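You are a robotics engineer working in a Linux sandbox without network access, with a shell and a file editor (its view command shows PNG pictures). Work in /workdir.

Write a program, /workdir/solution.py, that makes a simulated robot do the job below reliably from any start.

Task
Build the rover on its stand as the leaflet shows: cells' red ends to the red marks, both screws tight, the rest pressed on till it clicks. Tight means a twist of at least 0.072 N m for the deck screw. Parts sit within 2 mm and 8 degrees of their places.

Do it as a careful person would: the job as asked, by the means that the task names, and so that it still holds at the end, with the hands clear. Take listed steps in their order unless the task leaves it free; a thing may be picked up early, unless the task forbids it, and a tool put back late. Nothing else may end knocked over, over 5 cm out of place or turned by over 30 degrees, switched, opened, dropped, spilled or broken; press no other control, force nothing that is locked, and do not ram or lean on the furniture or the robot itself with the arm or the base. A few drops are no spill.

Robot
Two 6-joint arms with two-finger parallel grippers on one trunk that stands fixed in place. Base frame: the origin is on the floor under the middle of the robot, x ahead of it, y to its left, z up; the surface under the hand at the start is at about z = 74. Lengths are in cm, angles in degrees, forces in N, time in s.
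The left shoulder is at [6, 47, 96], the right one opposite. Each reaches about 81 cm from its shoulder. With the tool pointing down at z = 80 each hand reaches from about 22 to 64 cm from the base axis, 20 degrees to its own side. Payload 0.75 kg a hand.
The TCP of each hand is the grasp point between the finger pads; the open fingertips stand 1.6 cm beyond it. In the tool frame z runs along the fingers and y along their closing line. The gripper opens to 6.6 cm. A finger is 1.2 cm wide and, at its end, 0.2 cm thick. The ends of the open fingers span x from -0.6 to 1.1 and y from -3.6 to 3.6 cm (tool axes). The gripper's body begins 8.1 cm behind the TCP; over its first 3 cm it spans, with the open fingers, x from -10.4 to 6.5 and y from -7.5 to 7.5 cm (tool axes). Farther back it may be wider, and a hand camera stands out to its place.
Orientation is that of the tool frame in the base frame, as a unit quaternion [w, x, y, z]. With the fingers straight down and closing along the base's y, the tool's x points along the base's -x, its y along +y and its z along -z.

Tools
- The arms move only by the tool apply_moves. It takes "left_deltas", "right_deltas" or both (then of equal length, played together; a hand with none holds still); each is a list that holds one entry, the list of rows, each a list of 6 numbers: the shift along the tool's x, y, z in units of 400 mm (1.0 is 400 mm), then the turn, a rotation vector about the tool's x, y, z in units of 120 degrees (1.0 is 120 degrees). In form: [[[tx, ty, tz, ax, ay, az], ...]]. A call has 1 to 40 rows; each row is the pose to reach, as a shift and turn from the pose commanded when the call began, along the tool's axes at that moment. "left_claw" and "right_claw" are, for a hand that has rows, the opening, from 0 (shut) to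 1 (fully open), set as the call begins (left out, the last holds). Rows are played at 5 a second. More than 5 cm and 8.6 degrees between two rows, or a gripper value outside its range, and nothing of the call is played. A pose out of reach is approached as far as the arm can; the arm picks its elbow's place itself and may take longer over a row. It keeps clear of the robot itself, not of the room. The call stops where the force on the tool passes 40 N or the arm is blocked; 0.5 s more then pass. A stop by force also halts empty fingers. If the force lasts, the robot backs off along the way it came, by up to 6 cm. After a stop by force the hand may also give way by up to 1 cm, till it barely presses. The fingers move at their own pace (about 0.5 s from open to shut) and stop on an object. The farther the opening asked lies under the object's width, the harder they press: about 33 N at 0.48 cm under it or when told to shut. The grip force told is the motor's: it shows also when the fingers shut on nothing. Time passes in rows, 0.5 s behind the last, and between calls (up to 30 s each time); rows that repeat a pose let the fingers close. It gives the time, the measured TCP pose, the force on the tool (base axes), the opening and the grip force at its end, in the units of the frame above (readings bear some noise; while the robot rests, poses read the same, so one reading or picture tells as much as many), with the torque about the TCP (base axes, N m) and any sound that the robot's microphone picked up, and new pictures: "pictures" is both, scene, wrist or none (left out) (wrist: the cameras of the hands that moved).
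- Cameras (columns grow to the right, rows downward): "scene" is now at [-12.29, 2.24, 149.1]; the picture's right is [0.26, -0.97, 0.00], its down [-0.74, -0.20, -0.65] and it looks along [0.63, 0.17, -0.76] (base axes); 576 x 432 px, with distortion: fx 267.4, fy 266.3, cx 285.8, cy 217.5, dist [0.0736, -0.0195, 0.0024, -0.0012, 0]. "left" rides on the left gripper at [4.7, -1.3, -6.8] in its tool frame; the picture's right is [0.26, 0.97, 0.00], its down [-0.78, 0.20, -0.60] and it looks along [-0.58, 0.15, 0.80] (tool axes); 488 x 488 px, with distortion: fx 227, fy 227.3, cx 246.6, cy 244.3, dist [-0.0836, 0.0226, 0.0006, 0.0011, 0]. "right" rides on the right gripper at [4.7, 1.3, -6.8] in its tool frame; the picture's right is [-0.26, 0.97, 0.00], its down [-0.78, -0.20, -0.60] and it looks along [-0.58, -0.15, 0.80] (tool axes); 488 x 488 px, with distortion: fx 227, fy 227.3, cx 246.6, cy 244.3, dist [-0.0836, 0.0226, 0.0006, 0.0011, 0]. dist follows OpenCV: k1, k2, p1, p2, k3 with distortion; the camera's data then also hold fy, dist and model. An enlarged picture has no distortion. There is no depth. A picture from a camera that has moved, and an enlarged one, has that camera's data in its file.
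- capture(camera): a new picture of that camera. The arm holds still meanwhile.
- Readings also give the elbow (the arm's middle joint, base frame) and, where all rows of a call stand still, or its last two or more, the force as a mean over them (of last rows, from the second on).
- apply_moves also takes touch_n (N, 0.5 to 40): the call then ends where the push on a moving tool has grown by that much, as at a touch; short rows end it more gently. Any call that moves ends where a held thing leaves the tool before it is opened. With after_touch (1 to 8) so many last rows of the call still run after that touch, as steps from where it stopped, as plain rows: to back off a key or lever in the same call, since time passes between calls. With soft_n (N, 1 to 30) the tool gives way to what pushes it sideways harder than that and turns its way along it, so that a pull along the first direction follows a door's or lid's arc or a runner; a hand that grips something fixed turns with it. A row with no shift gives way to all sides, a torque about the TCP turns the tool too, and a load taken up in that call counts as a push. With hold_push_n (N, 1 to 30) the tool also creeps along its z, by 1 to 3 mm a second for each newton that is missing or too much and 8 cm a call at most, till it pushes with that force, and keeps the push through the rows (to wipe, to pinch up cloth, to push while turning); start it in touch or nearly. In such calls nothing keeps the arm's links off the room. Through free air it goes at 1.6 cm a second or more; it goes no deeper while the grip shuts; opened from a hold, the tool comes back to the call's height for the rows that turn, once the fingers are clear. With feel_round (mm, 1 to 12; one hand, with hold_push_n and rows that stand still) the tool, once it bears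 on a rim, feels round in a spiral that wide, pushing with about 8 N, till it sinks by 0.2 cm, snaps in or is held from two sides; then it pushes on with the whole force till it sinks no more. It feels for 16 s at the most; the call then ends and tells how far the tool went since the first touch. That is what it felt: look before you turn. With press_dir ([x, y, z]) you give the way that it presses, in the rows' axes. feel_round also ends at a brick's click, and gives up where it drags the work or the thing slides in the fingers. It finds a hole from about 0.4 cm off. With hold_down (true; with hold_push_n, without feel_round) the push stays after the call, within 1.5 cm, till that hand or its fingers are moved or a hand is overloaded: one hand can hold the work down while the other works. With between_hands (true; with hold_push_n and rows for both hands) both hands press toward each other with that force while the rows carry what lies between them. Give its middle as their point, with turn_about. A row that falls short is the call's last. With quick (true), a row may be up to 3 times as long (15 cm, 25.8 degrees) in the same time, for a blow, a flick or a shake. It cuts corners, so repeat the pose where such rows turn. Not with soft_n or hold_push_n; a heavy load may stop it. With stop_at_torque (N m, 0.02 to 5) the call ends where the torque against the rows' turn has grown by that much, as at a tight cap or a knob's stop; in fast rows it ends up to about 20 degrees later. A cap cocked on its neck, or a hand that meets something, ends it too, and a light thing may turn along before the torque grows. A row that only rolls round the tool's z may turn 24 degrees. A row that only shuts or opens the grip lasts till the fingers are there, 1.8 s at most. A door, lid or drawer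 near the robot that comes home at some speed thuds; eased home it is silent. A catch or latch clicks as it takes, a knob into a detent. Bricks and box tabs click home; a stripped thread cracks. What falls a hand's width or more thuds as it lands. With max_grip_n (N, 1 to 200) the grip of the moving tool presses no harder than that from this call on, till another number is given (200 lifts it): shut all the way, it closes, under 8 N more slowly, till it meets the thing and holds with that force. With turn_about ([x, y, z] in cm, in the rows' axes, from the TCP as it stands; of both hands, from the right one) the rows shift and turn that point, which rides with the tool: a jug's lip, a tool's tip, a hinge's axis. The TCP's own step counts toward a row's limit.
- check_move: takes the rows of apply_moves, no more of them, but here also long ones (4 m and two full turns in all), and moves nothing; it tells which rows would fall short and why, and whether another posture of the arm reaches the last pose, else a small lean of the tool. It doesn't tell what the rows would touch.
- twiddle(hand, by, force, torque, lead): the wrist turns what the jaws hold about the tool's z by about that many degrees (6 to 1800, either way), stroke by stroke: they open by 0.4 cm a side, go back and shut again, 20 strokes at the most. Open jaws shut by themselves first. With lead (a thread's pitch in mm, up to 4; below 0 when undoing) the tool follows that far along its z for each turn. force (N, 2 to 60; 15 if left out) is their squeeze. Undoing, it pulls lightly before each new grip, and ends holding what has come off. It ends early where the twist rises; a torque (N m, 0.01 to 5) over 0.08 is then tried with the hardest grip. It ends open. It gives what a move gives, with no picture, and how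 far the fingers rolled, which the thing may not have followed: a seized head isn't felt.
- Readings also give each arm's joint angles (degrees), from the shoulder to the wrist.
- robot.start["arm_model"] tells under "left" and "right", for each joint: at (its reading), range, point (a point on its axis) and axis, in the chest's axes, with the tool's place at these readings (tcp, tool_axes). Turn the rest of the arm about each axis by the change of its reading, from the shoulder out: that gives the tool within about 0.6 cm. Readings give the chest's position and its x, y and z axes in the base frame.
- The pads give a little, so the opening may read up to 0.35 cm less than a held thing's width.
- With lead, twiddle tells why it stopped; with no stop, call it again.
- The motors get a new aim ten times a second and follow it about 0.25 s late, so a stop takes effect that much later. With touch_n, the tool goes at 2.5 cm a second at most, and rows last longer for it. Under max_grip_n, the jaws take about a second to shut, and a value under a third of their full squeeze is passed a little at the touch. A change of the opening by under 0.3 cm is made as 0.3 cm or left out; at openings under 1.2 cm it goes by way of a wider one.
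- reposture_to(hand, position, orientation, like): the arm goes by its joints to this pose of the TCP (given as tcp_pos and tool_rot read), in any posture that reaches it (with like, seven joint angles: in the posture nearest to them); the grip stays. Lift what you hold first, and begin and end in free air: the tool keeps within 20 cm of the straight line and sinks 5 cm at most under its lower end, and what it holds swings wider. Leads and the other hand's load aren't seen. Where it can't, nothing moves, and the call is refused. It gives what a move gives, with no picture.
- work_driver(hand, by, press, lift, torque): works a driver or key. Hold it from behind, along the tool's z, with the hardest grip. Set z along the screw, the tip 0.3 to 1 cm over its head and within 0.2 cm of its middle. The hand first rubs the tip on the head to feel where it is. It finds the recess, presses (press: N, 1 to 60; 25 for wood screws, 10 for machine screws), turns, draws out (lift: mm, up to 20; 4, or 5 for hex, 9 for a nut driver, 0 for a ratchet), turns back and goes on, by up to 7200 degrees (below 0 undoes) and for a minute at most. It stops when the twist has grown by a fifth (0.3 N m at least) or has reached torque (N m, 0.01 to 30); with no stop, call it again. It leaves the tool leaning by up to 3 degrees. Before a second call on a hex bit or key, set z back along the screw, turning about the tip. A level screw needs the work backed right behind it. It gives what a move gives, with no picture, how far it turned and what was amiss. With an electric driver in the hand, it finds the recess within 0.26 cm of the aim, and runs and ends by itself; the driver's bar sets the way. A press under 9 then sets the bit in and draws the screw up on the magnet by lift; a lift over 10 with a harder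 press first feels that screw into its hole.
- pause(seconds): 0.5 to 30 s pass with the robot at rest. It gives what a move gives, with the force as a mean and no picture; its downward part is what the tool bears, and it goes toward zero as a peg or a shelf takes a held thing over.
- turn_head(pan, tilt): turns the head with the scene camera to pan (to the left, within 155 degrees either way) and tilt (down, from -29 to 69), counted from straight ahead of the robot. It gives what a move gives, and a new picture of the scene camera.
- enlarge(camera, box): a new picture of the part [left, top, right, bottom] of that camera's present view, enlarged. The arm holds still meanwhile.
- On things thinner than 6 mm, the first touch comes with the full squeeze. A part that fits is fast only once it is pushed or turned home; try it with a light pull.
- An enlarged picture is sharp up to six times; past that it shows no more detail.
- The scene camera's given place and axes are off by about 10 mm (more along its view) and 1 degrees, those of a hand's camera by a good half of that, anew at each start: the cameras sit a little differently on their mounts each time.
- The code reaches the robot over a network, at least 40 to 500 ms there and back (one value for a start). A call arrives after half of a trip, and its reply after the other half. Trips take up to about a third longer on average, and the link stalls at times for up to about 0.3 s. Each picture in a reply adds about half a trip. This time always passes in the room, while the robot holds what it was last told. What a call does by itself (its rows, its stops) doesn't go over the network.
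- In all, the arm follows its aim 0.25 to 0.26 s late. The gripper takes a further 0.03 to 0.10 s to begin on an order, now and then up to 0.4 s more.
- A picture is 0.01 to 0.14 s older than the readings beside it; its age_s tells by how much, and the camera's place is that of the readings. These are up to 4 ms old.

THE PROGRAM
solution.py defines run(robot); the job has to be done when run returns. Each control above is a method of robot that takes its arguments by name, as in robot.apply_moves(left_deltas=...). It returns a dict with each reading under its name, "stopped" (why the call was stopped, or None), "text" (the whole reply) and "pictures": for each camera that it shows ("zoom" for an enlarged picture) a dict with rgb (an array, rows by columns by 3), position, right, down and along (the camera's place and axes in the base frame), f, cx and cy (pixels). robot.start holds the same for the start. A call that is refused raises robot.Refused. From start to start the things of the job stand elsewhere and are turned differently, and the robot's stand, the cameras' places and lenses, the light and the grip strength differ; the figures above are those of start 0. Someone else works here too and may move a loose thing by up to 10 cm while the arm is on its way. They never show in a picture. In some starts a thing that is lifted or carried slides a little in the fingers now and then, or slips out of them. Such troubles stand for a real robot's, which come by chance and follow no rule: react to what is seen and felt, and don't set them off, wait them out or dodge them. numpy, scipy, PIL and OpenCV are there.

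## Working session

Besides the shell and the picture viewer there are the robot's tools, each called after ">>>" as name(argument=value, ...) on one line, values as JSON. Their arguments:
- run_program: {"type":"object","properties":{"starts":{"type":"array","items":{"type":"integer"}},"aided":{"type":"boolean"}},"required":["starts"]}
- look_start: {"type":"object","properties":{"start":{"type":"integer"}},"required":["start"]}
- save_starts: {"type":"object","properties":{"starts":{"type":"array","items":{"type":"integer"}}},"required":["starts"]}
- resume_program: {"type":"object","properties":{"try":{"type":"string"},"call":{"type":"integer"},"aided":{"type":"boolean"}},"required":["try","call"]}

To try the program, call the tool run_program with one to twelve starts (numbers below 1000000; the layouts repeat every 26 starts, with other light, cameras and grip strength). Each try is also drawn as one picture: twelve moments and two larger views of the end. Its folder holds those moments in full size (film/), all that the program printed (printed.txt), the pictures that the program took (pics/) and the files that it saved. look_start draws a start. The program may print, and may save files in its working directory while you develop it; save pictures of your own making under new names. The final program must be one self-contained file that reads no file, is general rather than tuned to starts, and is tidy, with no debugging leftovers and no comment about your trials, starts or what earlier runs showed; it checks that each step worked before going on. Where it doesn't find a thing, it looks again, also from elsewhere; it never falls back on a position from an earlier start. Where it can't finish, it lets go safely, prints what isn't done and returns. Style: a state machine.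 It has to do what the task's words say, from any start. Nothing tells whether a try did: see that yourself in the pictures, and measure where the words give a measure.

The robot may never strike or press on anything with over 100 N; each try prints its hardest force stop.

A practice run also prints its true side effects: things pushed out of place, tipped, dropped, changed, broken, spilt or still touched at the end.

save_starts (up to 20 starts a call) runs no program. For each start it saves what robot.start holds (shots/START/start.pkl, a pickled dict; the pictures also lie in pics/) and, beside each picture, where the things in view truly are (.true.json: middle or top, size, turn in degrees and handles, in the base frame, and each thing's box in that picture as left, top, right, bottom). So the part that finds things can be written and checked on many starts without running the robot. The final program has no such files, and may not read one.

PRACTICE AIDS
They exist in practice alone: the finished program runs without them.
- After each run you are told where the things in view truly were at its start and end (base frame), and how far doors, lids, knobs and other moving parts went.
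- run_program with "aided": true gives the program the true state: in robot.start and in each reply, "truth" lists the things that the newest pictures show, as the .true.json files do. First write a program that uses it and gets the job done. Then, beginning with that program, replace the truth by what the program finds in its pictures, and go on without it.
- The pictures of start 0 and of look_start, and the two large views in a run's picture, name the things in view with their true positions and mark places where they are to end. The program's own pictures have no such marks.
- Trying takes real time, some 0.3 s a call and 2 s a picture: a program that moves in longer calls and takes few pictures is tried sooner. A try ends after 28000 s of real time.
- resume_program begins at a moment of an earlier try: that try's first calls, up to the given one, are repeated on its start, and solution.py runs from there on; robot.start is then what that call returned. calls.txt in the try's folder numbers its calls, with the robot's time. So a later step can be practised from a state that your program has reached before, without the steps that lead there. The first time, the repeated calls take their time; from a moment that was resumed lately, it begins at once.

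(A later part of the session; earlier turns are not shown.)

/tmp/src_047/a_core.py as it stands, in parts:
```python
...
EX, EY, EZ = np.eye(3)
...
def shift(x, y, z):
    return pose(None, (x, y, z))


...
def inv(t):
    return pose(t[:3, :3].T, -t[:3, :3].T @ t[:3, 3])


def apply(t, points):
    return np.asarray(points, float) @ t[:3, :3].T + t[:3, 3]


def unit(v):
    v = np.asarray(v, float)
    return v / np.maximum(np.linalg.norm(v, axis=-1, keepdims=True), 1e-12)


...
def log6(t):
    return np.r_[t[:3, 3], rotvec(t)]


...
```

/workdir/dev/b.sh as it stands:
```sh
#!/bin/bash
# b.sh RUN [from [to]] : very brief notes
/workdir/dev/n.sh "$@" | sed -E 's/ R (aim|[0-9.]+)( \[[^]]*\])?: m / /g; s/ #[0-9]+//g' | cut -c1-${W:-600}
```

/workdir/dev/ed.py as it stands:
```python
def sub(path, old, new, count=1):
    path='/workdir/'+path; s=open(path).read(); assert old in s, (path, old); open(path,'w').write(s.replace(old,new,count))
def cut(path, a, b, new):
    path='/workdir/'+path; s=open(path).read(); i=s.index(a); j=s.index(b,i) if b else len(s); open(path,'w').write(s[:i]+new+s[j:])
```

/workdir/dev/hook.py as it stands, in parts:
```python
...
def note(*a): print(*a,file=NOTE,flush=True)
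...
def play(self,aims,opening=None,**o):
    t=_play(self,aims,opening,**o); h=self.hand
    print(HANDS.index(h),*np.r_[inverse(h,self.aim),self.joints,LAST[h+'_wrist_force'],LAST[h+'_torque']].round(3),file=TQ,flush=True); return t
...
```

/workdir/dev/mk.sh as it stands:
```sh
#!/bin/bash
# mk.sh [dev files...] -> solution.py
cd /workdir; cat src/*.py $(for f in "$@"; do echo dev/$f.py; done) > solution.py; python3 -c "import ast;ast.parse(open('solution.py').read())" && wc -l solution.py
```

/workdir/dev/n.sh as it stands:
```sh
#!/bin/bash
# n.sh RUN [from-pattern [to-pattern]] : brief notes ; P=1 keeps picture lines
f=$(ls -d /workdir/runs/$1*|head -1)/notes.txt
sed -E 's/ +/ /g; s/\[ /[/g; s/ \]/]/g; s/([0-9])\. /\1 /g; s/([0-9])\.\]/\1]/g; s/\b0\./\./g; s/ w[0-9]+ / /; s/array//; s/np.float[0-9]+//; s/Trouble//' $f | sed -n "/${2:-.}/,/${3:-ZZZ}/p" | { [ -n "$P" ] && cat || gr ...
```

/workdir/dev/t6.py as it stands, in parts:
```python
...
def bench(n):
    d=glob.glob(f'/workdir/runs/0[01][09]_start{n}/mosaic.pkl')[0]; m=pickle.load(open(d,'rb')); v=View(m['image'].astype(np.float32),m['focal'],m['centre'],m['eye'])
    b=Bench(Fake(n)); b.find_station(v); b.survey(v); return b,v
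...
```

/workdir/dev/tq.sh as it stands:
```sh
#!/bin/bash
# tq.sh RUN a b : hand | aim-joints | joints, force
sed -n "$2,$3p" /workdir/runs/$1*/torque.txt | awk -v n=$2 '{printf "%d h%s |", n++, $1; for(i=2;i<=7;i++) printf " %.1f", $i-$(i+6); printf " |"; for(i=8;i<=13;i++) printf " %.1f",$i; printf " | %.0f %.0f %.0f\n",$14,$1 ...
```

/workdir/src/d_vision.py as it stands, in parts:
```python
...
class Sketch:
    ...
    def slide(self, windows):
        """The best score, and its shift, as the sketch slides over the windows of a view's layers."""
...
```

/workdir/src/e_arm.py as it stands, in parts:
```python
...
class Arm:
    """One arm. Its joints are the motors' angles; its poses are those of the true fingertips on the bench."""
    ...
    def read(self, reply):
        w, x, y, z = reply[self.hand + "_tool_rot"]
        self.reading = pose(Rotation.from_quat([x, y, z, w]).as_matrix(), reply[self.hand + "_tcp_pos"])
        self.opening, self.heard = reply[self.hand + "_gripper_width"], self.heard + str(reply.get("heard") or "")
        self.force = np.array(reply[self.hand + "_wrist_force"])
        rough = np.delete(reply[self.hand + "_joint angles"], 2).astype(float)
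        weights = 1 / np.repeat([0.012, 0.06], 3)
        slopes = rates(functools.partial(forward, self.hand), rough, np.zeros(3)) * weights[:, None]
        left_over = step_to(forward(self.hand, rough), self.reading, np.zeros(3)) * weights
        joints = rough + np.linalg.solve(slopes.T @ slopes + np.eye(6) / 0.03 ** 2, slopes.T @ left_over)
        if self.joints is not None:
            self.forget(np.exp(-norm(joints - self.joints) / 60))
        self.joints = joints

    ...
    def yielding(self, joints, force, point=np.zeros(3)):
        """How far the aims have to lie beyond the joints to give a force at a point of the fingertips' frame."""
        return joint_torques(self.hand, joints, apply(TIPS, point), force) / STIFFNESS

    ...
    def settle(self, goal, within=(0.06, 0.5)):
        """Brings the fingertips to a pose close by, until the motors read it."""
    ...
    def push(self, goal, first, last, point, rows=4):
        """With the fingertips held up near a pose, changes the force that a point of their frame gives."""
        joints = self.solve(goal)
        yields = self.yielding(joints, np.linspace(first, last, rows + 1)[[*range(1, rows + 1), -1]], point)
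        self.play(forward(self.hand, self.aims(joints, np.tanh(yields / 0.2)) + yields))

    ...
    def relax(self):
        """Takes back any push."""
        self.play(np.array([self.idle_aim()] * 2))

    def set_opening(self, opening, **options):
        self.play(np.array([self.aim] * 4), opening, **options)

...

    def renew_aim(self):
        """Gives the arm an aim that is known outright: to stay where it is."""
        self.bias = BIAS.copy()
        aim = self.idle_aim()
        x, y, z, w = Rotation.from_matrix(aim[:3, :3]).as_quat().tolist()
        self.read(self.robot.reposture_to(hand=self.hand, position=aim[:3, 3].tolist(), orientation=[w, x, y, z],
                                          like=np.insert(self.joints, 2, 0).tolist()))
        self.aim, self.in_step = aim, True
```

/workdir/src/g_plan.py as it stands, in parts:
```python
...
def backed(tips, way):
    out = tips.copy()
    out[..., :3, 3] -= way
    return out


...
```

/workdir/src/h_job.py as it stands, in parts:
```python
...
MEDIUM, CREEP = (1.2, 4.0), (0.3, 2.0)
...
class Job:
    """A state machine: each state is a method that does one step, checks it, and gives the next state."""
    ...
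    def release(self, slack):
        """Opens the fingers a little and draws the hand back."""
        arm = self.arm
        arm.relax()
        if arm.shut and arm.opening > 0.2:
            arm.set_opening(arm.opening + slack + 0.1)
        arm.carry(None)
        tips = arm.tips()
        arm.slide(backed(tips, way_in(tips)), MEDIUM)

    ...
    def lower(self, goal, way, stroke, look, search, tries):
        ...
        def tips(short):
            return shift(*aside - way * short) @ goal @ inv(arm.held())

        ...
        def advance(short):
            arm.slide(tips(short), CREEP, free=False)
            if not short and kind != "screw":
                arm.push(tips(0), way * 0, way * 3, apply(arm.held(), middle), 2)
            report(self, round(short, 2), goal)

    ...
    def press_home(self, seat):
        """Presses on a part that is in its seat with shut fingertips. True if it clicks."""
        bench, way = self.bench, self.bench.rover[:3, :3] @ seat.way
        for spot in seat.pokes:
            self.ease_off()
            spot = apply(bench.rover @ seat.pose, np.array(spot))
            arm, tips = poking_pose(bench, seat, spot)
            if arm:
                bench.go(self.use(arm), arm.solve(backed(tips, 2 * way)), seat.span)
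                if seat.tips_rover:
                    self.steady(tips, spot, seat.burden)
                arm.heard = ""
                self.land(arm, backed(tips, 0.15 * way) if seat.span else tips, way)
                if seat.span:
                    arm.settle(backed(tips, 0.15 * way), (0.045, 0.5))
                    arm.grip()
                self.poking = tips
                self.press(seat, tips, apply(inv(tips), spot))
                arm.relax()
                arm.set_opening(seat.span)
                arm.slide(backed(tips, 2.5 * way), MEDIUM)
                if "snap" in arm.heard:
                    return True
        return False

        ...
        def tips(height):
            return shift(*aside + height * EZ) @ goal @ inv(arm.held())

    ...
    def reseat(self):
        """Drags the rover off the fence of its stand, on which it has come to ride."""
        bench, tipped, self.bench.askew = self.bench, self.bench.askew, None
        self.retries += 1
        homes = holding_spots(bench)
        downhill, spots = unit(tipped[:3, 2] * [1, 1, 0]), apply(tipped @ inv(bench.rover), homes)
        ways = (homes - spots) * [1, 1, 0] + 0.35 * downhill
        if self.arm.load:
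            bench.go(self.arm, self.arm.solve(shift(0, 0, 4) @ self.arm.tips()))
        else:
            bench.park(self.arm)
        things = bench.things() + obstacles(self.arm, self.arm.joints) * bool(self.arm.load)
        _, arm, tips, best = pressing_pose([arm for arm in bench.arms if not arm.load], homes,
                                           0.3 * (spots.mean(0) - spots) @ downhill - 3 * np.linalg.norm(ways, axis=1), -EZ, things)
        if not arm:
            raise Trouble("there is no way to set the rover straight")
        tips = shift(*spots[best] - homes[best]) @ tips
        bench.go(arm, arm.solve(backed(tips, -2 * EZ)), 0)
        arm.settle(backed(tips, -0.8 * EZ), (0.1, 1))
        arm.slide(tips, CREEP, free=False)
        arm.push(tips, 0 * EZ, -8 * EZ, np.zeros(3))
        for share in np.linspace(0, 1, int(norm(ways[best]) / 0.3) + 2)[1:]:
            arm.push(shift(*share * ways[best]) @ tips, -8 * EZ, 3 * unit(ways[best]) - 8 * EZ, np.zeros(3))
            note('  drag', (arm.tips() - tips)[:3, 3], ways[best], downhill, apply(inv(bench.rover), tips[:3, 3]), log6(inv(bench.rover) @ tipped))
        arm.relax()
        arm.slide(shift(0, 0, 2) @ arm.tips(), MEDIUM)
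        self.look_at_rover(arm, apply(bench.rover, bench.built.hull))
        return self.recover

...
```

>>> resume_program(try="048_start8", call=301)

```text
start 8: the program ran to its end; ended at 749 s after 70 calls; force stops 0; side effects: rover chassis is still touched; picture: runs/049_start8/film.png
truly, at the start (base frame, cm): gear motor middle [43.9, 18.7, 75.1], turned -172.0 degrees; gear motor middle [35.4, -8.6, 75.1], turned -157.0 degrees; battery cell middle [35.2, 8.7, 74.9], turned 64.0 degrees; battery cell middle [65.8, 40.6, 74.9], turned -94.0 degrees; rover deck middle [45.5, -18.7, 76.0], turned -98.0 degrees; motor clip middle [34.9, 20.1, 74.6], turned -33.0 degrees; motor clip middle [46.5, -31.9, 74.6], turned 133.0 degrees; front bumper middle [56.4, 33.1, 74.8], turned -156.0 degrees; deck screw middle [31.8, -32.6, 74.4], turned -156.0 degrees; deck screw middle [51.0, -5.7, 74.4], turned 153.0 degrees; rover controller middle [62.8, 19.5, 74.8], turned -162.0 degrees; motor shield middle [34.2, 42.4, 74.9], turned 39.0 degrees; sonar sensor middle [53.0, 16.5, 74.7], turned 15.0 degrees; lamp dome middle [46.9, 13.0, 74.6], turned 39.0 degrees; lamp dome middle [34.9, -23.5, 74.6], turned -129.0 degrees; rover antenna middle [58.2, 42.2, 74.8], turned -38.0 degrees
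truly, at the end (base frame, cm): gear motor middle [51.5, 8.2, 77.9], turned 180.0 degrees; gear motor middle [51.4, -0.4, 77.9], turned -180.0 degrees; battery cell middle [46.4, 3.9, 77.7], turned 90.0 degrees; battery cell middle [43.3, 4.0, 77.7], turned -90.0 degrees; rover deck middle [45.5, -18.7, 76.0], turned -98.0 degrees; motor clip middle [49.7, 7.5, 78.2], turned 90.0 degrees; motor clip middle [49.7, 0.3, 78.2], turned 90.0 degrees; front bumper middle [40.6, 3.9, 77.7], turned -90.0 degrees; deck screw middle [51.0, -5.7, 74.4], turned 153.0 degrees; rover controller middle [62.8, 19.5, 74.8], turned -162.0 degrees; motor shield middle [34.2, 42.4, 74.9], turned 39.0 degrees; sonar sensor middle [53.0, 16.5, 74.7], turned 15.0 degrees; lamp dome middle [46.9, 13.0, 74.6], turned 39.0 degrees; rover wheel middle [53.5, 23.2, 77.0], turned -170.0 degrees; rover wheel middle [58.5, -7.6, 77.0], turned 147.0 degrees; rover chassis middle [47.8, 3.9, 78.1], turned -90.0 degrees
```

```bash
cd /workdir && grep "^ [PR]\|check (" runs/049_start8/notes.txt | cut -c1-120; python3 - <<'EOF'
import cv2,glob,numpy as np
fs=sorted(glob.glob('/workdir/runs/049_start8/grip*.jpg'))+sorted(glob.glob('/workdir/runs/049_start8/after*.jpg'))
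cv2.imwrite('/workdir/v/a.png',np.hstack([cv2.resize(cv2.imread(f),(560,560)) for f in fs]))
EOF
```

```text
 R aim [0 0 0]: m [ -2   0 126] 0.1 F [ 6 -6 -3] g 2.21 31.5  #7
 R 0.5: m [ 7 10 77] 0.4 F [ 1 -1  8] g 2.21 31.2  #7
 R stir0.07: m [-5  4 58] 0.3 F [-4  2  3] g 2.21 31.5  #7
 R 0.5: m [-3  5 55] 0.2 F [0 0 3] g 2.21 31.0  #7
 R 0: m [-4  6  2] 0.2 F [ 4 -3 10] g 2.21 31.4  #7
  check (np.float64(0.81), array([-0.02,  0.2 ,  0.12, 10.87,  0.69, -0.27]))
 P gripped [-5  0  3] F [-5  6  2] g 0.61 6.3 
 P 8 [ -7  -1 -37] F [-2  2  9] g 0.62 6.5 
 P 13 [ -7   2 -48] F [-7  7 17] g 0.61 6.3 
 P 16 [ -8   4 -50] F [  6 -10  23] g 0.61 6.0 
 P 16 [ -8   3 -50] F [ 5 -9 23] g 0.53 32.6 
 P 20 [ -8   3 -50] F [-8  8 23] g 0.53 32.9 
```

View /workdir/v/a.png

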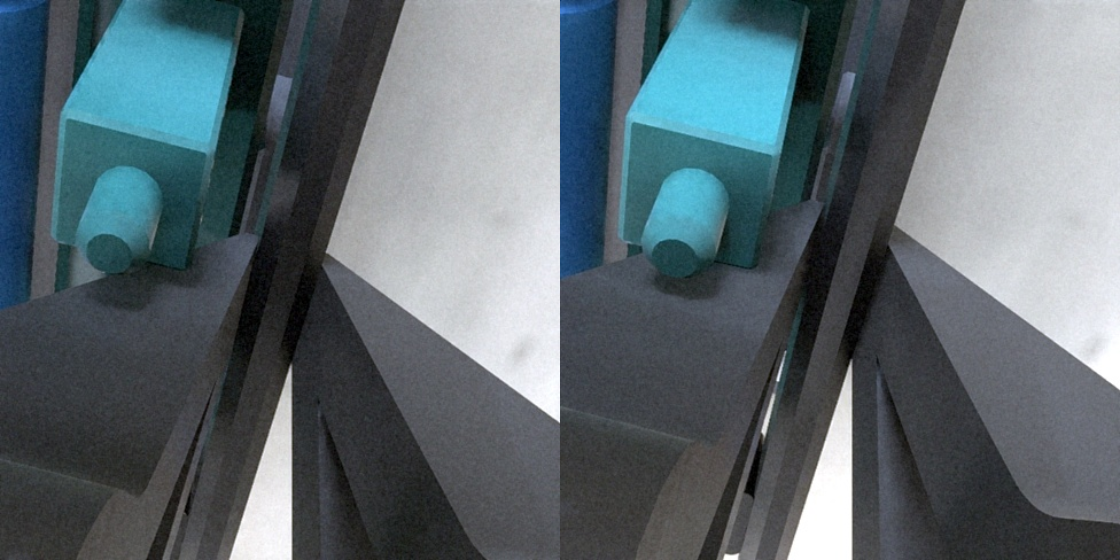

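```bash
cd /workdir && cat > dev/e21.py <<'EOF'
_grip=Arm.grip
def grip(self):
    def st(t): note('  G',t,round(NOW[0],1),self.opening,LAST[self.hand+'_gripper_force'])
    w=self.opening
    for rep in range(4 if w<1.6 else 2):
        self.set_opening(0,max_grip_n=6); st('soft')
        if rep==2: self.set_opening(0,max_grip_n=6); st('soft')
        self.set_opening(0 if rep!=3 else .1,max_grip_n=200); st('firm')
        for k in range(3): self.set_opening(0) if rep%2 else self.play(np.array([self.aim]*4)); st('wait')
        self.set_opening(w); st('open')
    self.set_opening(0); st('plain')
Arm.grip=grip
_poke=Job.poke
def poke(self):
    try: _poke(self)
    except Trouble: pass
Job.poke=poke
EOF
dev/mk.sh hook e21
```

```text
3069 solution.py
```

>>> resume_program(try="048_start8", call=301)

```text
start 8: the program ran to its end; ended at 795 s after 100 calls; force stops 0; side effects: rover chassis is still touched; picture: runs/050_start8/film.png
truly, at the start (base frame, cm): gear motor middle [43.9, 18.7, 75.1], turned -172.0 degrees; gear motor middle [35.4, -8.6, 75.1], turned -157.0 degrees; battery cell middle [35.2, 8.7, 74.9], turned 64.0 degrees; battery cell middle [65.8, 40.6, 74.9], turned -94.0 degrees; rover deck middle [45.5, -18.7, 76.0], turned -98.0 degrees; motor clip middle [34.9, 20.1, 74.6], turned -33.0 degrees; motor clip middle [46.5, -31.9, 74.6], turned 133.0 degrees; front bumper middle [56.4, 33.1, 74.8], turned -156.0 degrees; deck screw middle [31.8, -32.6, 74.4], turned -156.0 degrees; deck screw middle [51.0, -5.7, 74.4], turned 153.0 degrees; rover controller middle [62.8, 19.5, 74.8], turned -162.0 degrees; motor shield middle [34.2, 42.4, 74.9], turned 39.0 degrees; sonar sensor middle [53.0, 16.5, 74.7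], turned 15.0 degrees; lamp dome middle [46.9, 13.0, 74.6], turned 39.0 degrees; lamp dome middle [34.9, -23.5, 74.6], turned -129.0 degrees; rover antenna middle [58.2, 42.2, 74.8], turned -38.0 degrees
truly, at the end (base frame, cm): gear motor middle [51.4, 8.2, 77.9], turned 180.0 degrees; gear motor middle [51.4, -0.4, 77.9], turned -180.0 degrees; battery cell middle [46.4, 4.0, 77.7], turned 90.0 degrees; battery cell middle [43.3, 4.0, 77.7], turned -90.0 degrees; rover deck middle [45.5, -18.7, 76.0], turned -98.0 degrees; motor clip middle [49.6, 7.5, 78.2], turned 90.0 degrees; motor clip middle [49.6, 0.3, 78.2], turned 90.0 degrees; front bumper middle [40.5, 3.9, 77.6], turned -90.0 degrees; motor shield middle [34.2, 42.4, 74.9], turned 39.0 degrees; sonar sensor middle [53.0, 16.5, 74.7], turned 15.0 degrees; lamp dome middle [46.9, 13.0, 74.6], turned 39.0 degrees; rover wheel middle [53.5, 23.2, 77.0], turned -170.0 degrees; rover wheel middle [58.5, -7.6, 77.0], turned 147.0 degrees; rover chassis middle [47.7, 3.9, 78.1], turned -90.0 degrees; wheel holder middle [58.2, -7.8, 74.5], turned -123.0 degrees; deck rest middle [45.5, -18.7, 74.6], turned -98.0 degrees
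```

```bash
cd /workdir && grep "^ [P]\|check (\|  G" runs/050_start8/notes.txt | cut -c1-70 | tr '\n' ';' | sed 's/  G//g'
```

```text
 soft 630.8 2.27 6.7; firm 632.2 2.21 31.5; wait 633.6 2.21 31.2; wait 635.0 2.21 31.4; wait 636.4 2.21 31.1; open 638.0 3.41 0.0; soft 640.2 2.27 7.1; firm 641.6 2.21 31.4; wait 642.9 2.21 31.0; wait 644.3 2.21 31.3; wait 645.7 2.21 31.2; open 647.5 3.41 0.1; plain 649.1 2.2 33.2;  check (np.float64(0.76), array([-0.04,  0.21,  0.21, 11.05, -2.67,  ; soft 748.1 0.6 6.8; firm 749.5 0.6 7.2; wait 750.9 0.6 6.8; wait 752.3 0.6 7.2; wait 753.7 0.6 7.1; open 755.3 1.4 0.2; soft 757.1 0.6 6.5; firm 758.4 0.6 6.6; wait 759.8 0.6 6.3; wait 761.2 0.6 6.4; wait 762.6 0.6 6.8; open 764.2 1.4 0.1; soft 766.0 0.59 7.8; soft 767.4 0.59 8.4; firm 768.8 0.53 33.2; wait 770.1 0.53 33.0; wait 771.5 0.53 32.8; wait 772.9 0.53 33.5; open 774.5 1.43 0.0; soft 776.3 0.59 8.5; firm 777.7 0.53 33.1; wait 779.1 0.53 33.3; wait 780.5 0.53 32.8; wait 781.9 0.53 32.8; open 783.4 1.44 0.2; plain 785.0 0.53 33.0; P 8 [-15   8 -12] F [ 1 -2 15] g 0.53 32.9 ; P 13 [-16   6 -18] F [ 4 -8 20] g 0.53 32.9 ; P 16 [-17   5 -22] F [ 1 -7 23] g 0.53 33.5 snap;
```

```bash
cd /workdir && cat > /tmp/p4.py <<'EOF'
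exec(open('/workdir/dev/ed.py').read())
sub('src/e_arm.py','''        self.force = np.array(reply[self.hand + "_wrist_force"])
''','''        self.force, self.squeeze = np.array(reply[self.hand + "_wrist_force"]), reply[self.hand + "_gripper_force"]
''')
cut('src/e_arm.py','    def grip(self):','    def renew_aim','''    def grip(self):
        """Shuts the fingers softly, so that nothing is flicked away, and then firmly: on thin things, from a little way off."""
        for force in (6, 200):
            self.set_opening(0, max_grip_n=force)
        if self.squeeze < 15:
            self.set_opening(self.opening + 0.35)
            self.set_opening(0)

''')
sub('src/h_job.py','''                    arm.settle(backed(tips, 0.15 * way), (0.045, 0.5))
                    arm.grip()''','''                    arm.settle(backed(tips, 0.15 * way), (0.045, 0.5))
                    arm.set_opening(0)''')
EOF
python3 /tmp/p4.py; W=900 dev/b.sh 048_start11 | grep -v bumper | grep '!!' | sed -E 's/drag \[([^]]*)\] \[[^]]*\] \[[^]]*\] /drag [\1] /g'
```

```text
pick t669 cell left cost 13.8 cell tilt 21>25 w1.85 at [62 9 75];insert t699 cell; [4 5 79] .2; [-13 -14 -44] .6; !! ('the rover sits askew on its stand');reseat t721 cell; drag [.04 -.15 -.13] [3.95 -1.14 .26] [-.11 -.29 .25 -1.55 1.88 -6.72]; drag [.16 -.2 -.14] [3.95 -1.14 .26] [-.11 -.29 .25 -1.55 1.88 -6.72]; drag [.19 -.22 -.12] [3.95 -1.14 .26] [-.11 -.29 .25 -1.55 1.88 -6.72]; drag [.27 -.24 -.14] [3.95 -1.14 .26] [-.11 -.29 .25 -1.55 1.88 -6.72]; !! ('the rover sits askew on its stand');reseat t763 cell; drag [0 -.1 -.09] [4.02 -.82 .23] [-.07 -.06 .23 -1.53 1.92 -5.53]; drag [.02 -.1 -.12] [4.02 -.82 .23] [-.07 -.06 .23 -1.53 1.92 -5.53]; drag [.05 -.1 -.13] [4.02 -.82 .23] [-.07 -.06 .23 -1.53 1.92 -5.53]; !! ('th
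pick t1713 deck right cost 1.6 deck tilt 30>30 w5.79 at [53 -16 76]; > 794 stopped in row 8 (right hand): the held thing left the tool; the commanded pose is now the measured one; !! ('the right arm was stopped: stopped in row 8 (right hand): the held thing left the tool; the commanded pose is now the measur;CK796;
pick t1755 deck right cost 2.5 deck tilt 40>40 w5.79 at [53 -16 76];insert t1784 deck; hold 10 [-4.35 -.8 0] 60; !! ('the rover sits askew on its stand');reseat t1808 deck; drag [-.51 -.26 -.05] [-4.15 -.74 .53] [-.11 .06 .15 1.71 .22 -.75]; drag [-.74 -.3 -.05] [-4.15 -.74 .53] [-.11 .06 .15 1.71 .22 -.75]; !! ('the rover sits askew on its stand');reseat t1844 deck; drag [.01 -.03 -.03] [-4.1 -3.5 .36] [-.09 .09 .14 1.78 .2 -.56]; drag [-.09 -.06 -.04] [-4.1 -3.5 .36] [-.09 .09 .14 1.78 .2 -.56];insert t1878 deck; hold 10 [-4.35 -.8 0] 60; [7 -6 81] .3; [-2 3 40] .2; [2 3 -9] .2; check ((.95), ([-.02, .02, -.01, .08, .13, -.13]));CK878;
pick t1932 screw right cost 6.3 screw tilt 11>70 w0.9 at [37 -27 74]; !! ('the screw is not where it was');CK881;
pick t2024 screw right cost 7.1 screw tilt 41>40 w0.9 at [65 -9 74]; touch .07; off [-.18 -.02 .02]; touch .06; off [.04 -.09 .03];insert t2072 screw; hold 17 [-3.97 -3.64 .32] 40; [-1 1 89] .3; > 963 stopped in row 7 (right hand): the held thing left the tool; the commanded pose is now the measured one; !! ('the right arm was stopped: stopped in row 7 (right hand): the held thing left the tool; the commanded pose is now the measur;CK970;
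pick t2122 screw left cost 1.3 direct False screw tilt 23>23 wNone at [54 5 80]; !! ("the left arm can't reach");CK978;
```

```bash
cd /workdir && sed -n '/^pick t669/,/^reseat t763/p' runs/048_start11/notes.txt | cut -c1-130; W=2500 dev/b.sh 048_start11 | grep "^pick t669" | grep -o "drag [^;]*;\|reseat t[0-9]*" | sed -E 's/drag \[([^]]*)\] \[([^]]*)\] \[([^]]*)\] \[([^]]*)\] \[([^]]*)\];/m \1 | w \2 | at \4 | \5/' | awk '/reseat/{if(l)print l; printf "%s: ",$0; next}{l=$0} END{print l}'
```

```text
pick t669 w393 cell left cost 13.8 direct True cell tilt 21>25 w1.85 at [62.  9. 75.]
   #107 cell 0.83 sh1.00 [ 0.04 -0.2  -0.19 -4.66  5.07 -0.29] n1 r0.8 0.1s
   #108 cell 0.79 sh1.00 [ 0.01 -0.   -0.13 -3.19  4.64 -0.09] n1 r0.8 0.1s
carry t694 w400 cell
   #109 cell 0.93 sh0.85 [ 0.01 -0.02 -0.23  0.38 -1.05 -0.1 ] n7 r1.0 0.3s
   #110 cell 0.89 sh0.90 [ 0.04  0.06  0.08  0.2   3.04 -0.04] n7 r1.0 0.2s
insert t699 w404 cell
   #111 built 0.82 sh0.46 [ 0.03  0.01  0.06 -0.47 -0.19  0.24] n7 r0.7 0.3s
   #112 built 0.80 sh0.26 [-0.03 -0.01  0.01 -0.08 -0.13 -0.03] n7 r0.7 0.3s
 R aim [0 0 0]: m [ 4  5 79] 0.2 F [ 5 -4 -5]  #112
 R 0: m [-13 -14 -44] 0.6 F [0 0 3]  #112
check t718 w412 cell
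   #113 built 0.42 sh0.36 [-0.25  0.01  0.24  1.75  1.44 -6.7 ] n7 r0.7 0.3s
   #114 built 0.42 sh0.36 [-0.25  0.01  0.24  1.75  1.47 -6.7 ] n25 r0.7 0.8s
   #115 built 0.67 sh0.36 [-0.24  0.01  0.24  1.87  1.57 -6.72] n9 r0.8 0.6s
  !! Trouble('the rover sits askew on its stand')
recover t718 w415 cell
reseat t721 w415 cell
  drag [ 0.04 -0.15 -0.13] [ 1.   -0.51  0.  ] [ 0.6 -0.8  0. ] [ 3.95 -1.14  0.26] [-0.11 -0.29  0.25 -1.55  1.88 -6.72]
  drag [ 0.16 -0.2  -0.14] [ 1.   -0.51  0.  ] [ 0.6 -0.8  0. ] [ 3.95 -1.14  0.26] [-0.11 -0.29  0.25 -1.55  1.88 -6.72]
  drag [ 0.19 -0.22 -0.12] [ 1.   -0.51  0.  ] [ 0.6 -0.8  0. ] [ 3.95 -1.14  0.26] [-0.11 -0.29  0.25 -1.55  1.88 -6.72]
  drag [ 0.27 -0.24 -0.14] [ 1.   -0.51  0.  ] [ 0.6 -0.8  0. ] [ 3.95 -1.14  0.26] [-0.11 -0.29  0.25 -1.55  1.88 -6.72]
   #116 built 0.52 sh0.56 [-0.01 -0.02  0.22  1.86  1.53 -5.55] n7 r0.7 0.2s
   #117 built 0.52 sh0.56 [-0.01 -0.02  0.22  1.84  1.51 -5.54] n25 r0.7 0.5s
   #118 built 0.73 sh0.56 [-0.01 -0.02  0.22  1.9   1.54 -5.53] n9 r0.8 0.4s
  !! Trouble('the rover sits askew on its stand')
recover t750 w426 cell
reseat t763 w429 cell
reseat t721: m .27 -.24 -.14 | w 1 -.51 0 | at 3.95 -1.14 .26 | -.11 -.29 .25 -1.55 1.88 -6.72
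reseat t763: m .05 -.1 -.13 | w .68 -.45 0 | at 4.02 -.82 .23 | -.07 -.06 .23 -1.53 1.92 -5.53
reseat t800: m .01 -.16 -.1 | w .6 -.44 0 | at 4.03 -.73 .24 | -.07 -.02 .24 -1.48 1.88 -4.92
reseat t836: m .02 -.09 -.1 | w .57 -.42 0 | at 4.04 -.7 .24 | -.07 -.03 .24 -1.55 1.91 -4.27
reseat t877: m .04 -.1 -.25 | w .61 -.12 0 | at 4.07 -.61 .37 | -.06 0 .18 -4.31 -.02 -3.54
reseat t918: m -.03 -.1 -.13 | w .2 -.4 0 | at 4.13 -.5 .18 | -.02 .02 .19 -.25 1.75 -2.25
reseat t958: m -.09 -.14 -.36 | w .43 -.05 0 | at 4.15 -.42 .37 | -.01 .06 .19 -4.5 .04 -1.75
reseat t992: m -.09 -.14 -.36 | w .43 -.05 0 | at 4.15 -.42 .37 | -.01 .06 .19 -4.5 .04 -1.75
```

```bash
cd /workdir && for r in 047_start4 047_start5 047_start6 047_start7 048_start8 048_start10 048_start11; do W=330 dev/b.sh $r | grep "^pick.* cell .*insert" | sed -E 's/^pick t[0-9]+ cell //; s/ at \[[^]]*\];insert t[0-9]+ cell//; s/CK[0-9]+//; s/reseat.*//' ; done; n=$(grep -c apply_moves <(awk '$2<718' runs/048_start11/calls.txt)); dev/tq.sh 048_start11 $((n-9)) $((n+1))
```

```text
left cost .5 cell tilt 7>0 w1.85; [-3 1 67] .2; [-12 -18 -30] .3; check ((.94), ([.05, -.04, -.12, -2.62, .73, .05]));;
left cost 3.2 cell tilt 7>15 w1.85; [2 -1 73] .2; [-5 -24 -24] .3; check ((.96), ([-.05, .03, -.12, 1.33, .83, -.11]));;
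right cost 6.8 cell tilt 30>20 w1.85; [-7 -5 69] .4; [8 -21 -30] .5; check ((.94), ([-.09, .02, -.13, -1.76, -1.77, -.42]));;
right cost 3.2 cell tilt 7>15 w1.85; [0 -3 69] .2; [1 0 -14] .3; check ((.96), ([.01, -.04, -.09, 1.55, 1.17, .07]));;
left cost .5 cell tilt 7>0 w1.85; [-8 -2 58] .1; [-6 -7 -29] .3; check ((.91), ([.03, .08, -.08, -.6 , .98, .15]));;
left cost 3.2 cell tilt 8>15 w1.85; [0 -3 69] .1; [-15 -23 -19] .5; check ((.9), ([-.11, -.03, -.09, -1.41, -.85, .19]));;
left cost .5 cell tilt 8>0 w1.85; [-1 -13 55] .3; [-4 -9 -21] .3; check ((.95), ([.03, 0 , -.11, -.59, .8 , .16]));;
left cost 3.2 cell tilt 8>15 w1.85; [1 1 59] .3; [-7 4 -15] .2; check ((.93), ([-.11, -.01, -.12, 2.67, -.16, -.36]));;
left cost .9 cell tilt 7>0 w1.85; [-4 -8 43] .1; [-8 -8 -44] .4; check ((.92), ([.04, .09, -.15, -2.52, .46, .02]));;
left cost 3.7 cell tilt 8>0 w1.85; [0 -10 72] .1; [3 5 0] .5; check ((.96), ([-.04, -.03, -.11, 1.4 , .04, -.07]));;
left cost .5 cell tilt 7>0 w1.85; [2 -2 71] .1; [-8 -14 -28] .2; check ((.96), ([.02, -.06, -.11, -.87, .53, .09]));;
left cost 3.2 cell tilt 7>15 w1.85; [-7 -8 60] .1; [-1 -1 -23] .2; check ((.96), ([-.04, -.08, -.12, 1.41, .29, -0]));;
left cost 1.0 cell tilt 7>0 w1.85; [2 -6 65] .1; [-7 0 -29] .2; check ((.95), ([.03, .02, -.15, -.9 , 0 , -.03]));;
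left cost 13.8 cell tilt 21>25 w1.85; [4 5 79] .2; [-13 -14 -44] .6; !! ('the rover sits askew on its stand');
209 h0 | -0.0 -2.8 0.1 0.3 -0.1 0.2 | 40.8 49.1 66.6 20.6 63.6 119.2 | 11 -10 -3
210 h0 | 0.3 -2.8 -0.1 -0.1 0.0 0.6 | 40.8 49.0 66.7 20.7 63.4 119.2 | 2 -2 -5
211 h0 | 0.2 -2.8 -0.5 0.2 -0.0 0.4 | 41.0 49.0 66.4 20.4 63.9 119.6 | 1 -1 -5
212 h0 | -0.1 -2.8 0.2 0.5 -0.2 -0.1 | 41.0 48.9 66.5 20.4 63.6 119.7 | 5 -4 -5
213 h0 | 0.1 -0.6 0.0 0.2 -0.2 -0.1 | 40.8 49.8 66.8 20.9 62.9 119.2 | -4 3 3
214 h0 | 0.1 -0.3 0.1 -0.2 0.0 0.2 | 40.9 50.1 66.8 20.8 62.9 119.2 | 0 -0 3
215 h0 | 0.1 -1.6 -0.2 0.2 -0.2 0.2 | 40.9 50.1 66.8 20.8 63.1 119.2 | -6 6 -1
216 h0 | 0.0 -1.6 -0.2 0.2 -0.2 0.1 | 40.9 50.1 66.7 20.9 63.1 119.3 | 2 -1 -1
217 h0 | -0.1 -2.8 -1.0 -0.2 0.4 0.3 | 40.0 46.4 66.2 20.3 67.3 120.8 | -2 0 -5
218 h0 | 0.1 -1.4 -0.8 -0.1 -0.0 0.0 | -6.8 -17.5 96.8 -0.0 100.9 -6.8 | 1 -1 -6
219 h1 | 0.3 -0.3 -1.0 -0.1 0.1 0.0 | 50.8 54.5 51.7 -4.7 61.3 -143.4 | -12 -15 0
```

```bash
cd /workdir && cat > /tmp/p5.py <<'EOF'
exec(open('/workdir/dev/ed.py').read())
cut('src/h_job.py','''        arm.push(tips, 0 * EZ, -8 * EZ, np.zeros(3))
        for share''','''        arm.relax()
        arm.slide(shift(0, 0, 2) @ arm.tips(), MEDIUM)
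        self.look_at_rover''','''        arm.push(tips, 0 * EZ, -7 * EZ, np.zeros(3))
        goal, way = shift(*ways[best]) @ arm.tips(), unit(ways[best])
        for pull in (3, 6, 9, 12):
            arm.slide(goal, CREEP, free=False, yields=arm.yielding(arm.joints, pull * way - 7 * EZ))
            note('  drag', (arm.tips() - tips)[:3, 3], ways[best], downhill, apply(inv(bench.rover), tips[:3, 3]), log6(inv(bench.rover) @ tipped))
            if (goal - arm.tips())[:3, 3] @ way < 0.1:
                break
''')
EOF
python3 /tmp/p5.py; cat > dev/e22.py <<'EOF'
_adv=Job.advance
def advance(self):
    _adv(self)
Job.advance=advance
EOF
dev/mk.sh hook e22; grep -B3 "^pick t669" runs/048_start11/notes.txt | grep CK
```

```text
3062 solution.py
CK call 299
```

>>> resume_program(try="048_start11", call=299)

```text
start 11: the program ran to its end; ended at 717 s after 25 calls; force stops 0; side effects: none; picture: runs/051_start11/film.png
truly, at the start (base frame, cm): gear motor middle [35.7, 15.3, 75.1], turned -164.0 degrees; gear motor middle [47.5, -6.0, 75.1], turned -170.0 degrees; battery cell middle [33.8, 28.0, 74.9], turned -117.0 degrees; battery cell middle [62.4, 7.4, 74.9], turned -51.0 degrees; rover deck middle [53.7, -17.2, 76.0], turned -85.0 degrees; motor clip middle [63.6, 30.9, 74.6], turned -101.0 degrees; motor clip middle [55.2, -5.3, 74.6], turned -4.0 degrees; front bumper middle [54.3, 26.5, 74.8], turned -122.0 degrees; deck screw middle [37.3, -27.9, 74.3], turned 75.0 degrees; rover controller middle [36.2, 40.6, 74.8], turned -149.0 degrees; motor shield middle [48.0, 42.7, 74.9], turned -129.0 degrees; sonar sensor middle [49.6, 35.9, 74.7], turned 148.0 degrees; lamp dome middle [51.3, 16.0, 74.6], turned -169.0 degrees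; lamp dome middle [56.7, -23.0, 74.6], turned 8.0 degrees; rover antenna middle [55.9, 36.6, 74.8], turned -100.0 degrees; rover wheel middle [57.6, 14.7, 77.0], turned 176.0 degrees
truly, at the end (base frame, cm): gear motor middle [51.3, 8.3, 77.9], turned -179.0 degrees; gear motor middle [51.4, -0.2, 77.9], turned -179.0 degrees; battery cell middle [46.4, 4.0, 77.7], turned 91.0 degrees; battery cell middle [43.2, 4.0, 77.7], turned -89.0 degrees; rover deck middle [53.7, -17.2, 76.0], turned -85.0 degrees; motor clip middle [49.6, 0.4, 78.2], turned 90.0 degrees; front bumper middle [54.3, 26.5, 74.8], turned -122.0 degrees; deck screw middle [37.3, -27.9, 74.3], turned 75.0 degrees; rover controller middle [36.2, 40.6, 74.8], turned -149.0 degrees; motor shield middle [48.0, 42.7, 74.9], turned -129.0 degrees; sonar sensor middle [49.6, 35.9, 74.7], turned 148.0 degrees; lamp dome middle [51.3, 16.0, 74.6], turned -169.0 degrees; lamp dome middle [56.7, -23.0, 74.6], turned 8.0 degrees; rover antenna middle [55.9, 36.6, 74.8], turned -100.0 degrees; rover wheel middle [57.6, 14.7, 77.0], turned 176.0 degrees; rover wheel middle [64.2, -1.3, 77.0], turned -153.0 degrees
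```

```bash
cd /workdir && W=2500 dev/b.sh 051_start11 | sed -E 's/drag \[([^]]*)\] \[([^]]*)\] \[([^]]*)\] \[([^]]*)\] \[([^]]*)\];/m \1 w \2 off \5;/g' | tail -2
```

```text
resumed /workdir/runs/048_start11/ck_668.9.pkl 669.0 [([-.01, .01, -.01]), array([.01, -.01, 0])];CK299;
pick t0 cell left cost 13.8 cell tilt 21>25 w1.85 at [62 9 75];insert t698 cell; [-9 -17 56] .3; [-11 10 -18] .2; check ((.93), ([-.08, -.11, -.12, .77, 1 , -.22]));
```

```bash
cd /workdir && python3 - <<'EOF'
exec(open('/workdir/dev/ed.py').read())
sub('src/h_job.py','if not short and kind != "screw":','if not short and kind not in ("screw", "cell"):')
EOF
dev/mk.sh hook
```

```text
3058 solution.py
```

>>> run_program(starts=[13,14,15,16])

```text
start 13: the program ran to its end; ended at 2428 s after 1046 calls; force stops 0; side effects: none; picture: runs/052_start13/film.png
truly, at the start (base frame, cm): gear motor middle [41.6, 18.1, 75.1], turned -158.0 degrees; gear motor middle [43.8, -10.5, 75.1], turned 177.0 degrees; battery cell middle [46.8, 42.0, 74.9], turned 5.0 degrees; battery cell middle [35.0, 10.9, 74.9], turned 77.0 degrees; rover deck middle [52.0, -18.1, 75.9], turned 80.0 degrees; motor clip middle [34.6, 3.3, 74.6], turned 41.0 degrees; motor clip middle [69.3, -23.6, 74.6], turned 33.0 degrees; front bumper middle [52.4, 27.0, 74.8], turned -62.0 degrees; deck screw middle [41.7, -34.0, 74.3], turned 178.0 degrees; deck screw middle [39.6, -3.5, 74.3], turned 87.0 degrees; rover controller middle [58.8, 41.6, 74.8], turned -30.0 degrees; motor shield middle [60.3, 29.9, 74.9], turned -68.0 degrees; sonar sensor middle [34.5, 39.4, 74.7], turned -34.0 degrees; lamp dome middle [44.2, -5.6, 74.6], turned 145.0 degrees; lamp dome middle [60.6, 0.3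, 74.6], turned 139.0 degrees; rover antenna middle [45.0, 35.7, 74.8], turned 120.0 degrees
truly, at the end (base frame, cm): gear motor middle [51.5, 8.2, 77.9], turned 179.0 degrees; gear motor middle [51.4, -0.5, 77.9], turned 179.0 degrees; battery cell middle [43.3, 4.0, 77.7], turned -91.0 degrees; battery cell middle [46.4, 4.0, 77.7], turned 89.0 degrees; rover deck middle [47.8, 4.0, 80.8], turned -91.0 degrees; motor clip middle [49.6, 0.3, 78.2], turned 89.0 degrees; motor clip middle [49.7, 7.5, 78.2], turned 89.0 degrees; front bumper middle [40.6, 4.0, 77.6], turned -91.0 degrees; deck screw middle [54.1, 2.8, 80.3], turned -31.0 degrees; deck screw middle [41.3, 5.8, 80.4], turned -88.0 degrees; rover controller middle [48.4, 3.9, 81.6], turned -91.0 degrees; motor shield middle [48.1, 4.0, 82.7], turned -91.0 degrees; sonar sensor middle [42.5, 4.0, 82.4], turned -91.0 degrees; lamp dome middle [44.4, 6.0, 81.8], turned 97.0 degrees; lamp dome middle [44.3, 2.0, 81.8], turned -72.0 degrees; rover antenna middle [52.6, 3.9, 83.8], turned 83.0 degrees
pick: the grip on the clip is 0.0 cm wide, which doesn't fit
insert: the rover sits askew on its stand
reseat: the rover sits askew on its stand
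choose: there is no way to bring the red dome to its place

start 14: the program ran to its end; ended at 968 s after 436 calls; force stops 1, the hardest at 40 N; side effects: none; picture: runs/052_start14/film.png
truly, at the start (base frame, cm): gear motor middle [45.3, 13.4, 75.1], turned 172.0 degrees; gear motor middle [34.9, -2.5, 75.1], turned 143.0 degrees; battery cell middle [34.4, 21.2, 74.9], turned -176.0 degrees; battery cell middle [67.1, 35.8, 74.9], turned -99.0 degrees; rover deck middle [52.1, -17.2, 76.0], turned -98.0 degrees; motor clip middle [54.4, 38.2, 74.6], turned 135.0 degrees; motor clip middle [64.7, 16.7, 74.6], turned -149.0 degrees; front bumper middle [41.9, 35.8, 74.8], turned -8.0 degrees; deck screw middle [36.8, -32.1, 74.3], turned -173.0 degrees; rover controller middle [64.7, 25.2, 74.8], turned 129.0 degrees; motor shield middle [34.8, 12.0, 74.9], turned 139.0 degrees; sonar sensor middle [51.6, 24.6, 74.7], turned -178.0 degrees; lamp dome middle [52.7, -4.3, 74.6], turned -47.0 degrees; lamp dome middle [65.2, 5.7, 74.6], turned 78.0 degrees; rover antenna middle [34.9, 29.1, 74.8], turned -137.0 degrees; rover wheel middle [57.0, 15.3, 77.0], turned 180.0 degrees
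truly, at the end (base frame, cm): gear motor middle [33.2, 8.8, 76.5], turned -124.0 degrees; gear motor middle [40.0, 3.9, 78.5], turned -124.0 degrees; battery cell middle [33.9, 2.2, 76.8], turned 145.0 degrees; battery cell middle [32.2, -0.3, 76.5], turned -36.0 degrees; rover deck middle [52.1, -17.2, 76.0], turned -98.0 degrees; motor clip middle [38.5, 2.9, 78.4], turned 145.0 degrees; motor clip middle [32.8, 6.9, 76.8], turned 145.0 degrees; front bumper middle [34.2, 0.6, 78.0], turned -78.0 degrees; deck screw middle [36.8, -32.1, 74.3], turned -173.0 degrees; rover controller middle [64.7, 25.2, 74.8], turned 129.0 degrees; motor shield middle [34.1, 13.0, 74.9], turned 136.0 degrees; sonar sensor middle [51.6, 24.6, 74.7], turned -178.0 degrees; lamp dome middle [52.7, -4.3, 74.6], turned -47.0 degrees; lamp dome middle [33.8, -12.9, 74.6], turned -18.0 degrees; rover antenna middle [34.9, 29.1, 74.8], turned -137.0 degrees; rover wheel middle [57.0, 15.3, 77.0], turned 180.0 degrees
insert: the rover can't be made out
insert: the rover can't be made out
set_down: the left arm was stopped: stopped in row 13 (left hand): the
pick: the bumper is not where it was
pick: the hand can't get at the bumper
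pick: the bumper is not where it was
pick: the bumper is not where it was
pick: the bumper is not where it was
pick: the hand can't get at the bumper
pick: the bumper is not where it was

start 15: the program ran to its end; ended at 2259 s after 1082 calls; force stops 0; side effects: none; picture: runs/052_start15/film.png
truly, at the start (base frame, cm): gear motor middle [50.1, 2.6, 75.1], turned -180.0 degrees; gear motor middle [43.8, -20.5, 75.1], turned 168.0 degrees; battery cell middle [63.2, -3.3, 74.9], turned -166.0 degrees; battery cell middle [34.4, 22.5, 74.9], turned 72.0 degrees; rover deck middle [38.9, -27.3, 76.0], turned -90.0 degrees; motor clip middle [54.4, 20.7, 74.6], turned -136.0 degrees; motor clip middle [32.8, -13.1, 74.6], turned 92.0 degrees; front bumper middle [60.9, 28.5, 74.8], turned -154.0 degrees; deck screw middle [32.9, -2.7, 74.3], turned -122.0 degrees; deck screw middle [31.6, -34.8, 74.3], turned 166.0 degrees; rover controller middle [36.2, 31.8, 74.8], turned -109.0 degrees; motor shield middle [34.5, 9.9, 74.9], turned 132.0 degrees; sonar sensor middle [49.3, 32.4, 74.7], turned -72.0 degrees; lamp dome middle [62.8, -30.5, 74.6], turned -143.0 degrees; lamp dome middle [49.7, -28.4, 74.6], turned 112.0 degrees; rover antenna middle [62.2, 19.0, 74.8], turned 62.0 degrees
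truly, at the end (base frame, cm): gear motor middle [51.5, -1.7, 77.9], turned 180.0 degrees; gear motor middle [51.4, -10.4, 77.9], turned -180.0 degrees; battery cell middle [46.5, -6.1, 77.7], turned 90.0 degrees; battery cell middle [43.4, -6.1, 77.7], turned -90.0 degrees; rover deck middle [47.7, -6.1, 80.8], turned -90.0 degrees; motor clip middle [49.6, -2.5, 78.2], turned 90.0 degrees; motor clip middle [49.6, -9.7, 78.2], turned 90.0 degrees; front bumper middle [40.6, -6.1, 77.6], turned -90.0 degrees; deck screw middle [54.1, -7.2, 80.3], turned -24.0 degrees; deck screw middle [41.2, -4.3, 80.4], turned -76.0 degrees; rover controller middle [48.3, -6.1, 81.6], turned -90.0 degrees; motor shield middle [48.0, -6.1, 82.7], turned 90.0 degrees; sonar sensor middle [42.4, -6.0, 82.4], turned -91.0 degrees; lamp dome middle [44.3, -4.0, 81.8], turned 93.0 degrees; lamp dome middle [44.3, -8.0, 81.8], turned -83.0 degrees; rover antenna middle [52.5, -6.1, 83.8], turned 132.0 degrees
pick: the controller is not where it was

start 16: the program ran to its end; ended at 2336 s after 1084 calls; force stops 1, the hardest at 40 N; side effects: none; picture: runs/052_start16/film.png
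truly, at the start (base frame, cm): gear motor middle [40.2, 24.3, 75.1], turned -149.0 degrees; gear motor middle [29.8, 8.9, 75.1], turned 172.0 degrees; battery cell middle [29.2, 42.5, 74.9], turned 74.0 degrees; battery cell middle [56.4, 21.7, 74.9], turned 130.0 degrees; rover deck middle [37.7, -15.5, 76.0], turned -177.0 degrees; motor clip middle [28.9, 30.6, 74.6], turned 67.0 degrees; motor clip middle [30.6, 22.0, 74.6], turned -162.0 degrees; front bumper middle [49.7, 43.8, 74.8], turned -120.0 degrees; deck screw middle [29.9, 1.6, 74.4], turned -142.0 degrees; deck screw middle [37.2, 2.6, 74.4], turned -144.0 degrees; rover controller middle [37.7, 47.5, 74.8], turned -26.0 degrees; motor shield middle [69.1, 40.0, 74.9], turned -150.0 degrees; sonar sensor middle [58.6, 34.0, 74.7], turned 11.0 degrees; lamp dome middle [31.5, -4.6, 74.6], turned -121.0 degrees; lamp dome middle [66.3, -16.2, 74.6], turned 71.0 degrees; rover antenna middle [59.4, 47.4, 74.8], turned -135.0 degrees
truly, at the end (base frame, cm): gear motor middle [46.4, 18.3, 77.9], turned -180.0 degrees; gear motor middle [46.3, 9.6, 77.9], turned 180.0 degrees; battery cell middle [41.3, 13.9, 77.7], turned 90.0 degrees; battery cell middle [38.3, 14.0, 77.7], turned -90.0 degrees; rover deck middle [42.7, 14.0, 80.8], turned -90.0 degrees; motor clip middle [44.6, 10.4, 78.2], turned -90.0 degrees; motor clip middle [44.6, 17.5, 78.2], turned 91.0 degrees; front bumper middle [35.5, 14.0, 77.6], turned -90.0 degrees; deck screw middle [49.1, 12.8, 80.3], turned -6.0 degrees; rover controller middle [43.3, 14.0, 81.6], turned -90.0 degrees; motor shield middle [43.0, 14.0, 82.7], turned -90.0 degrees; sonar sensor middle [37.4, 14.0, 82.4], turned -90.0 degrees; lamp dome middle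 [39.3, 16.0, 81.8], turned 78.0 degrees; lamp dome middle [39.3, 12.0, 81.8], turned -38.0 degrees; rover antenna middle [47.5, 14.0, 83.8], turned 54.0 degrees; rover wheel middle [48.3, 7.7, 77.8], turned -3.0 degrees
return_driver: the right arm was stopped: stopped in row 5 (right hand
watch: the right arm did not get where it was sent
insert: the right arm did not get where it was sent
```

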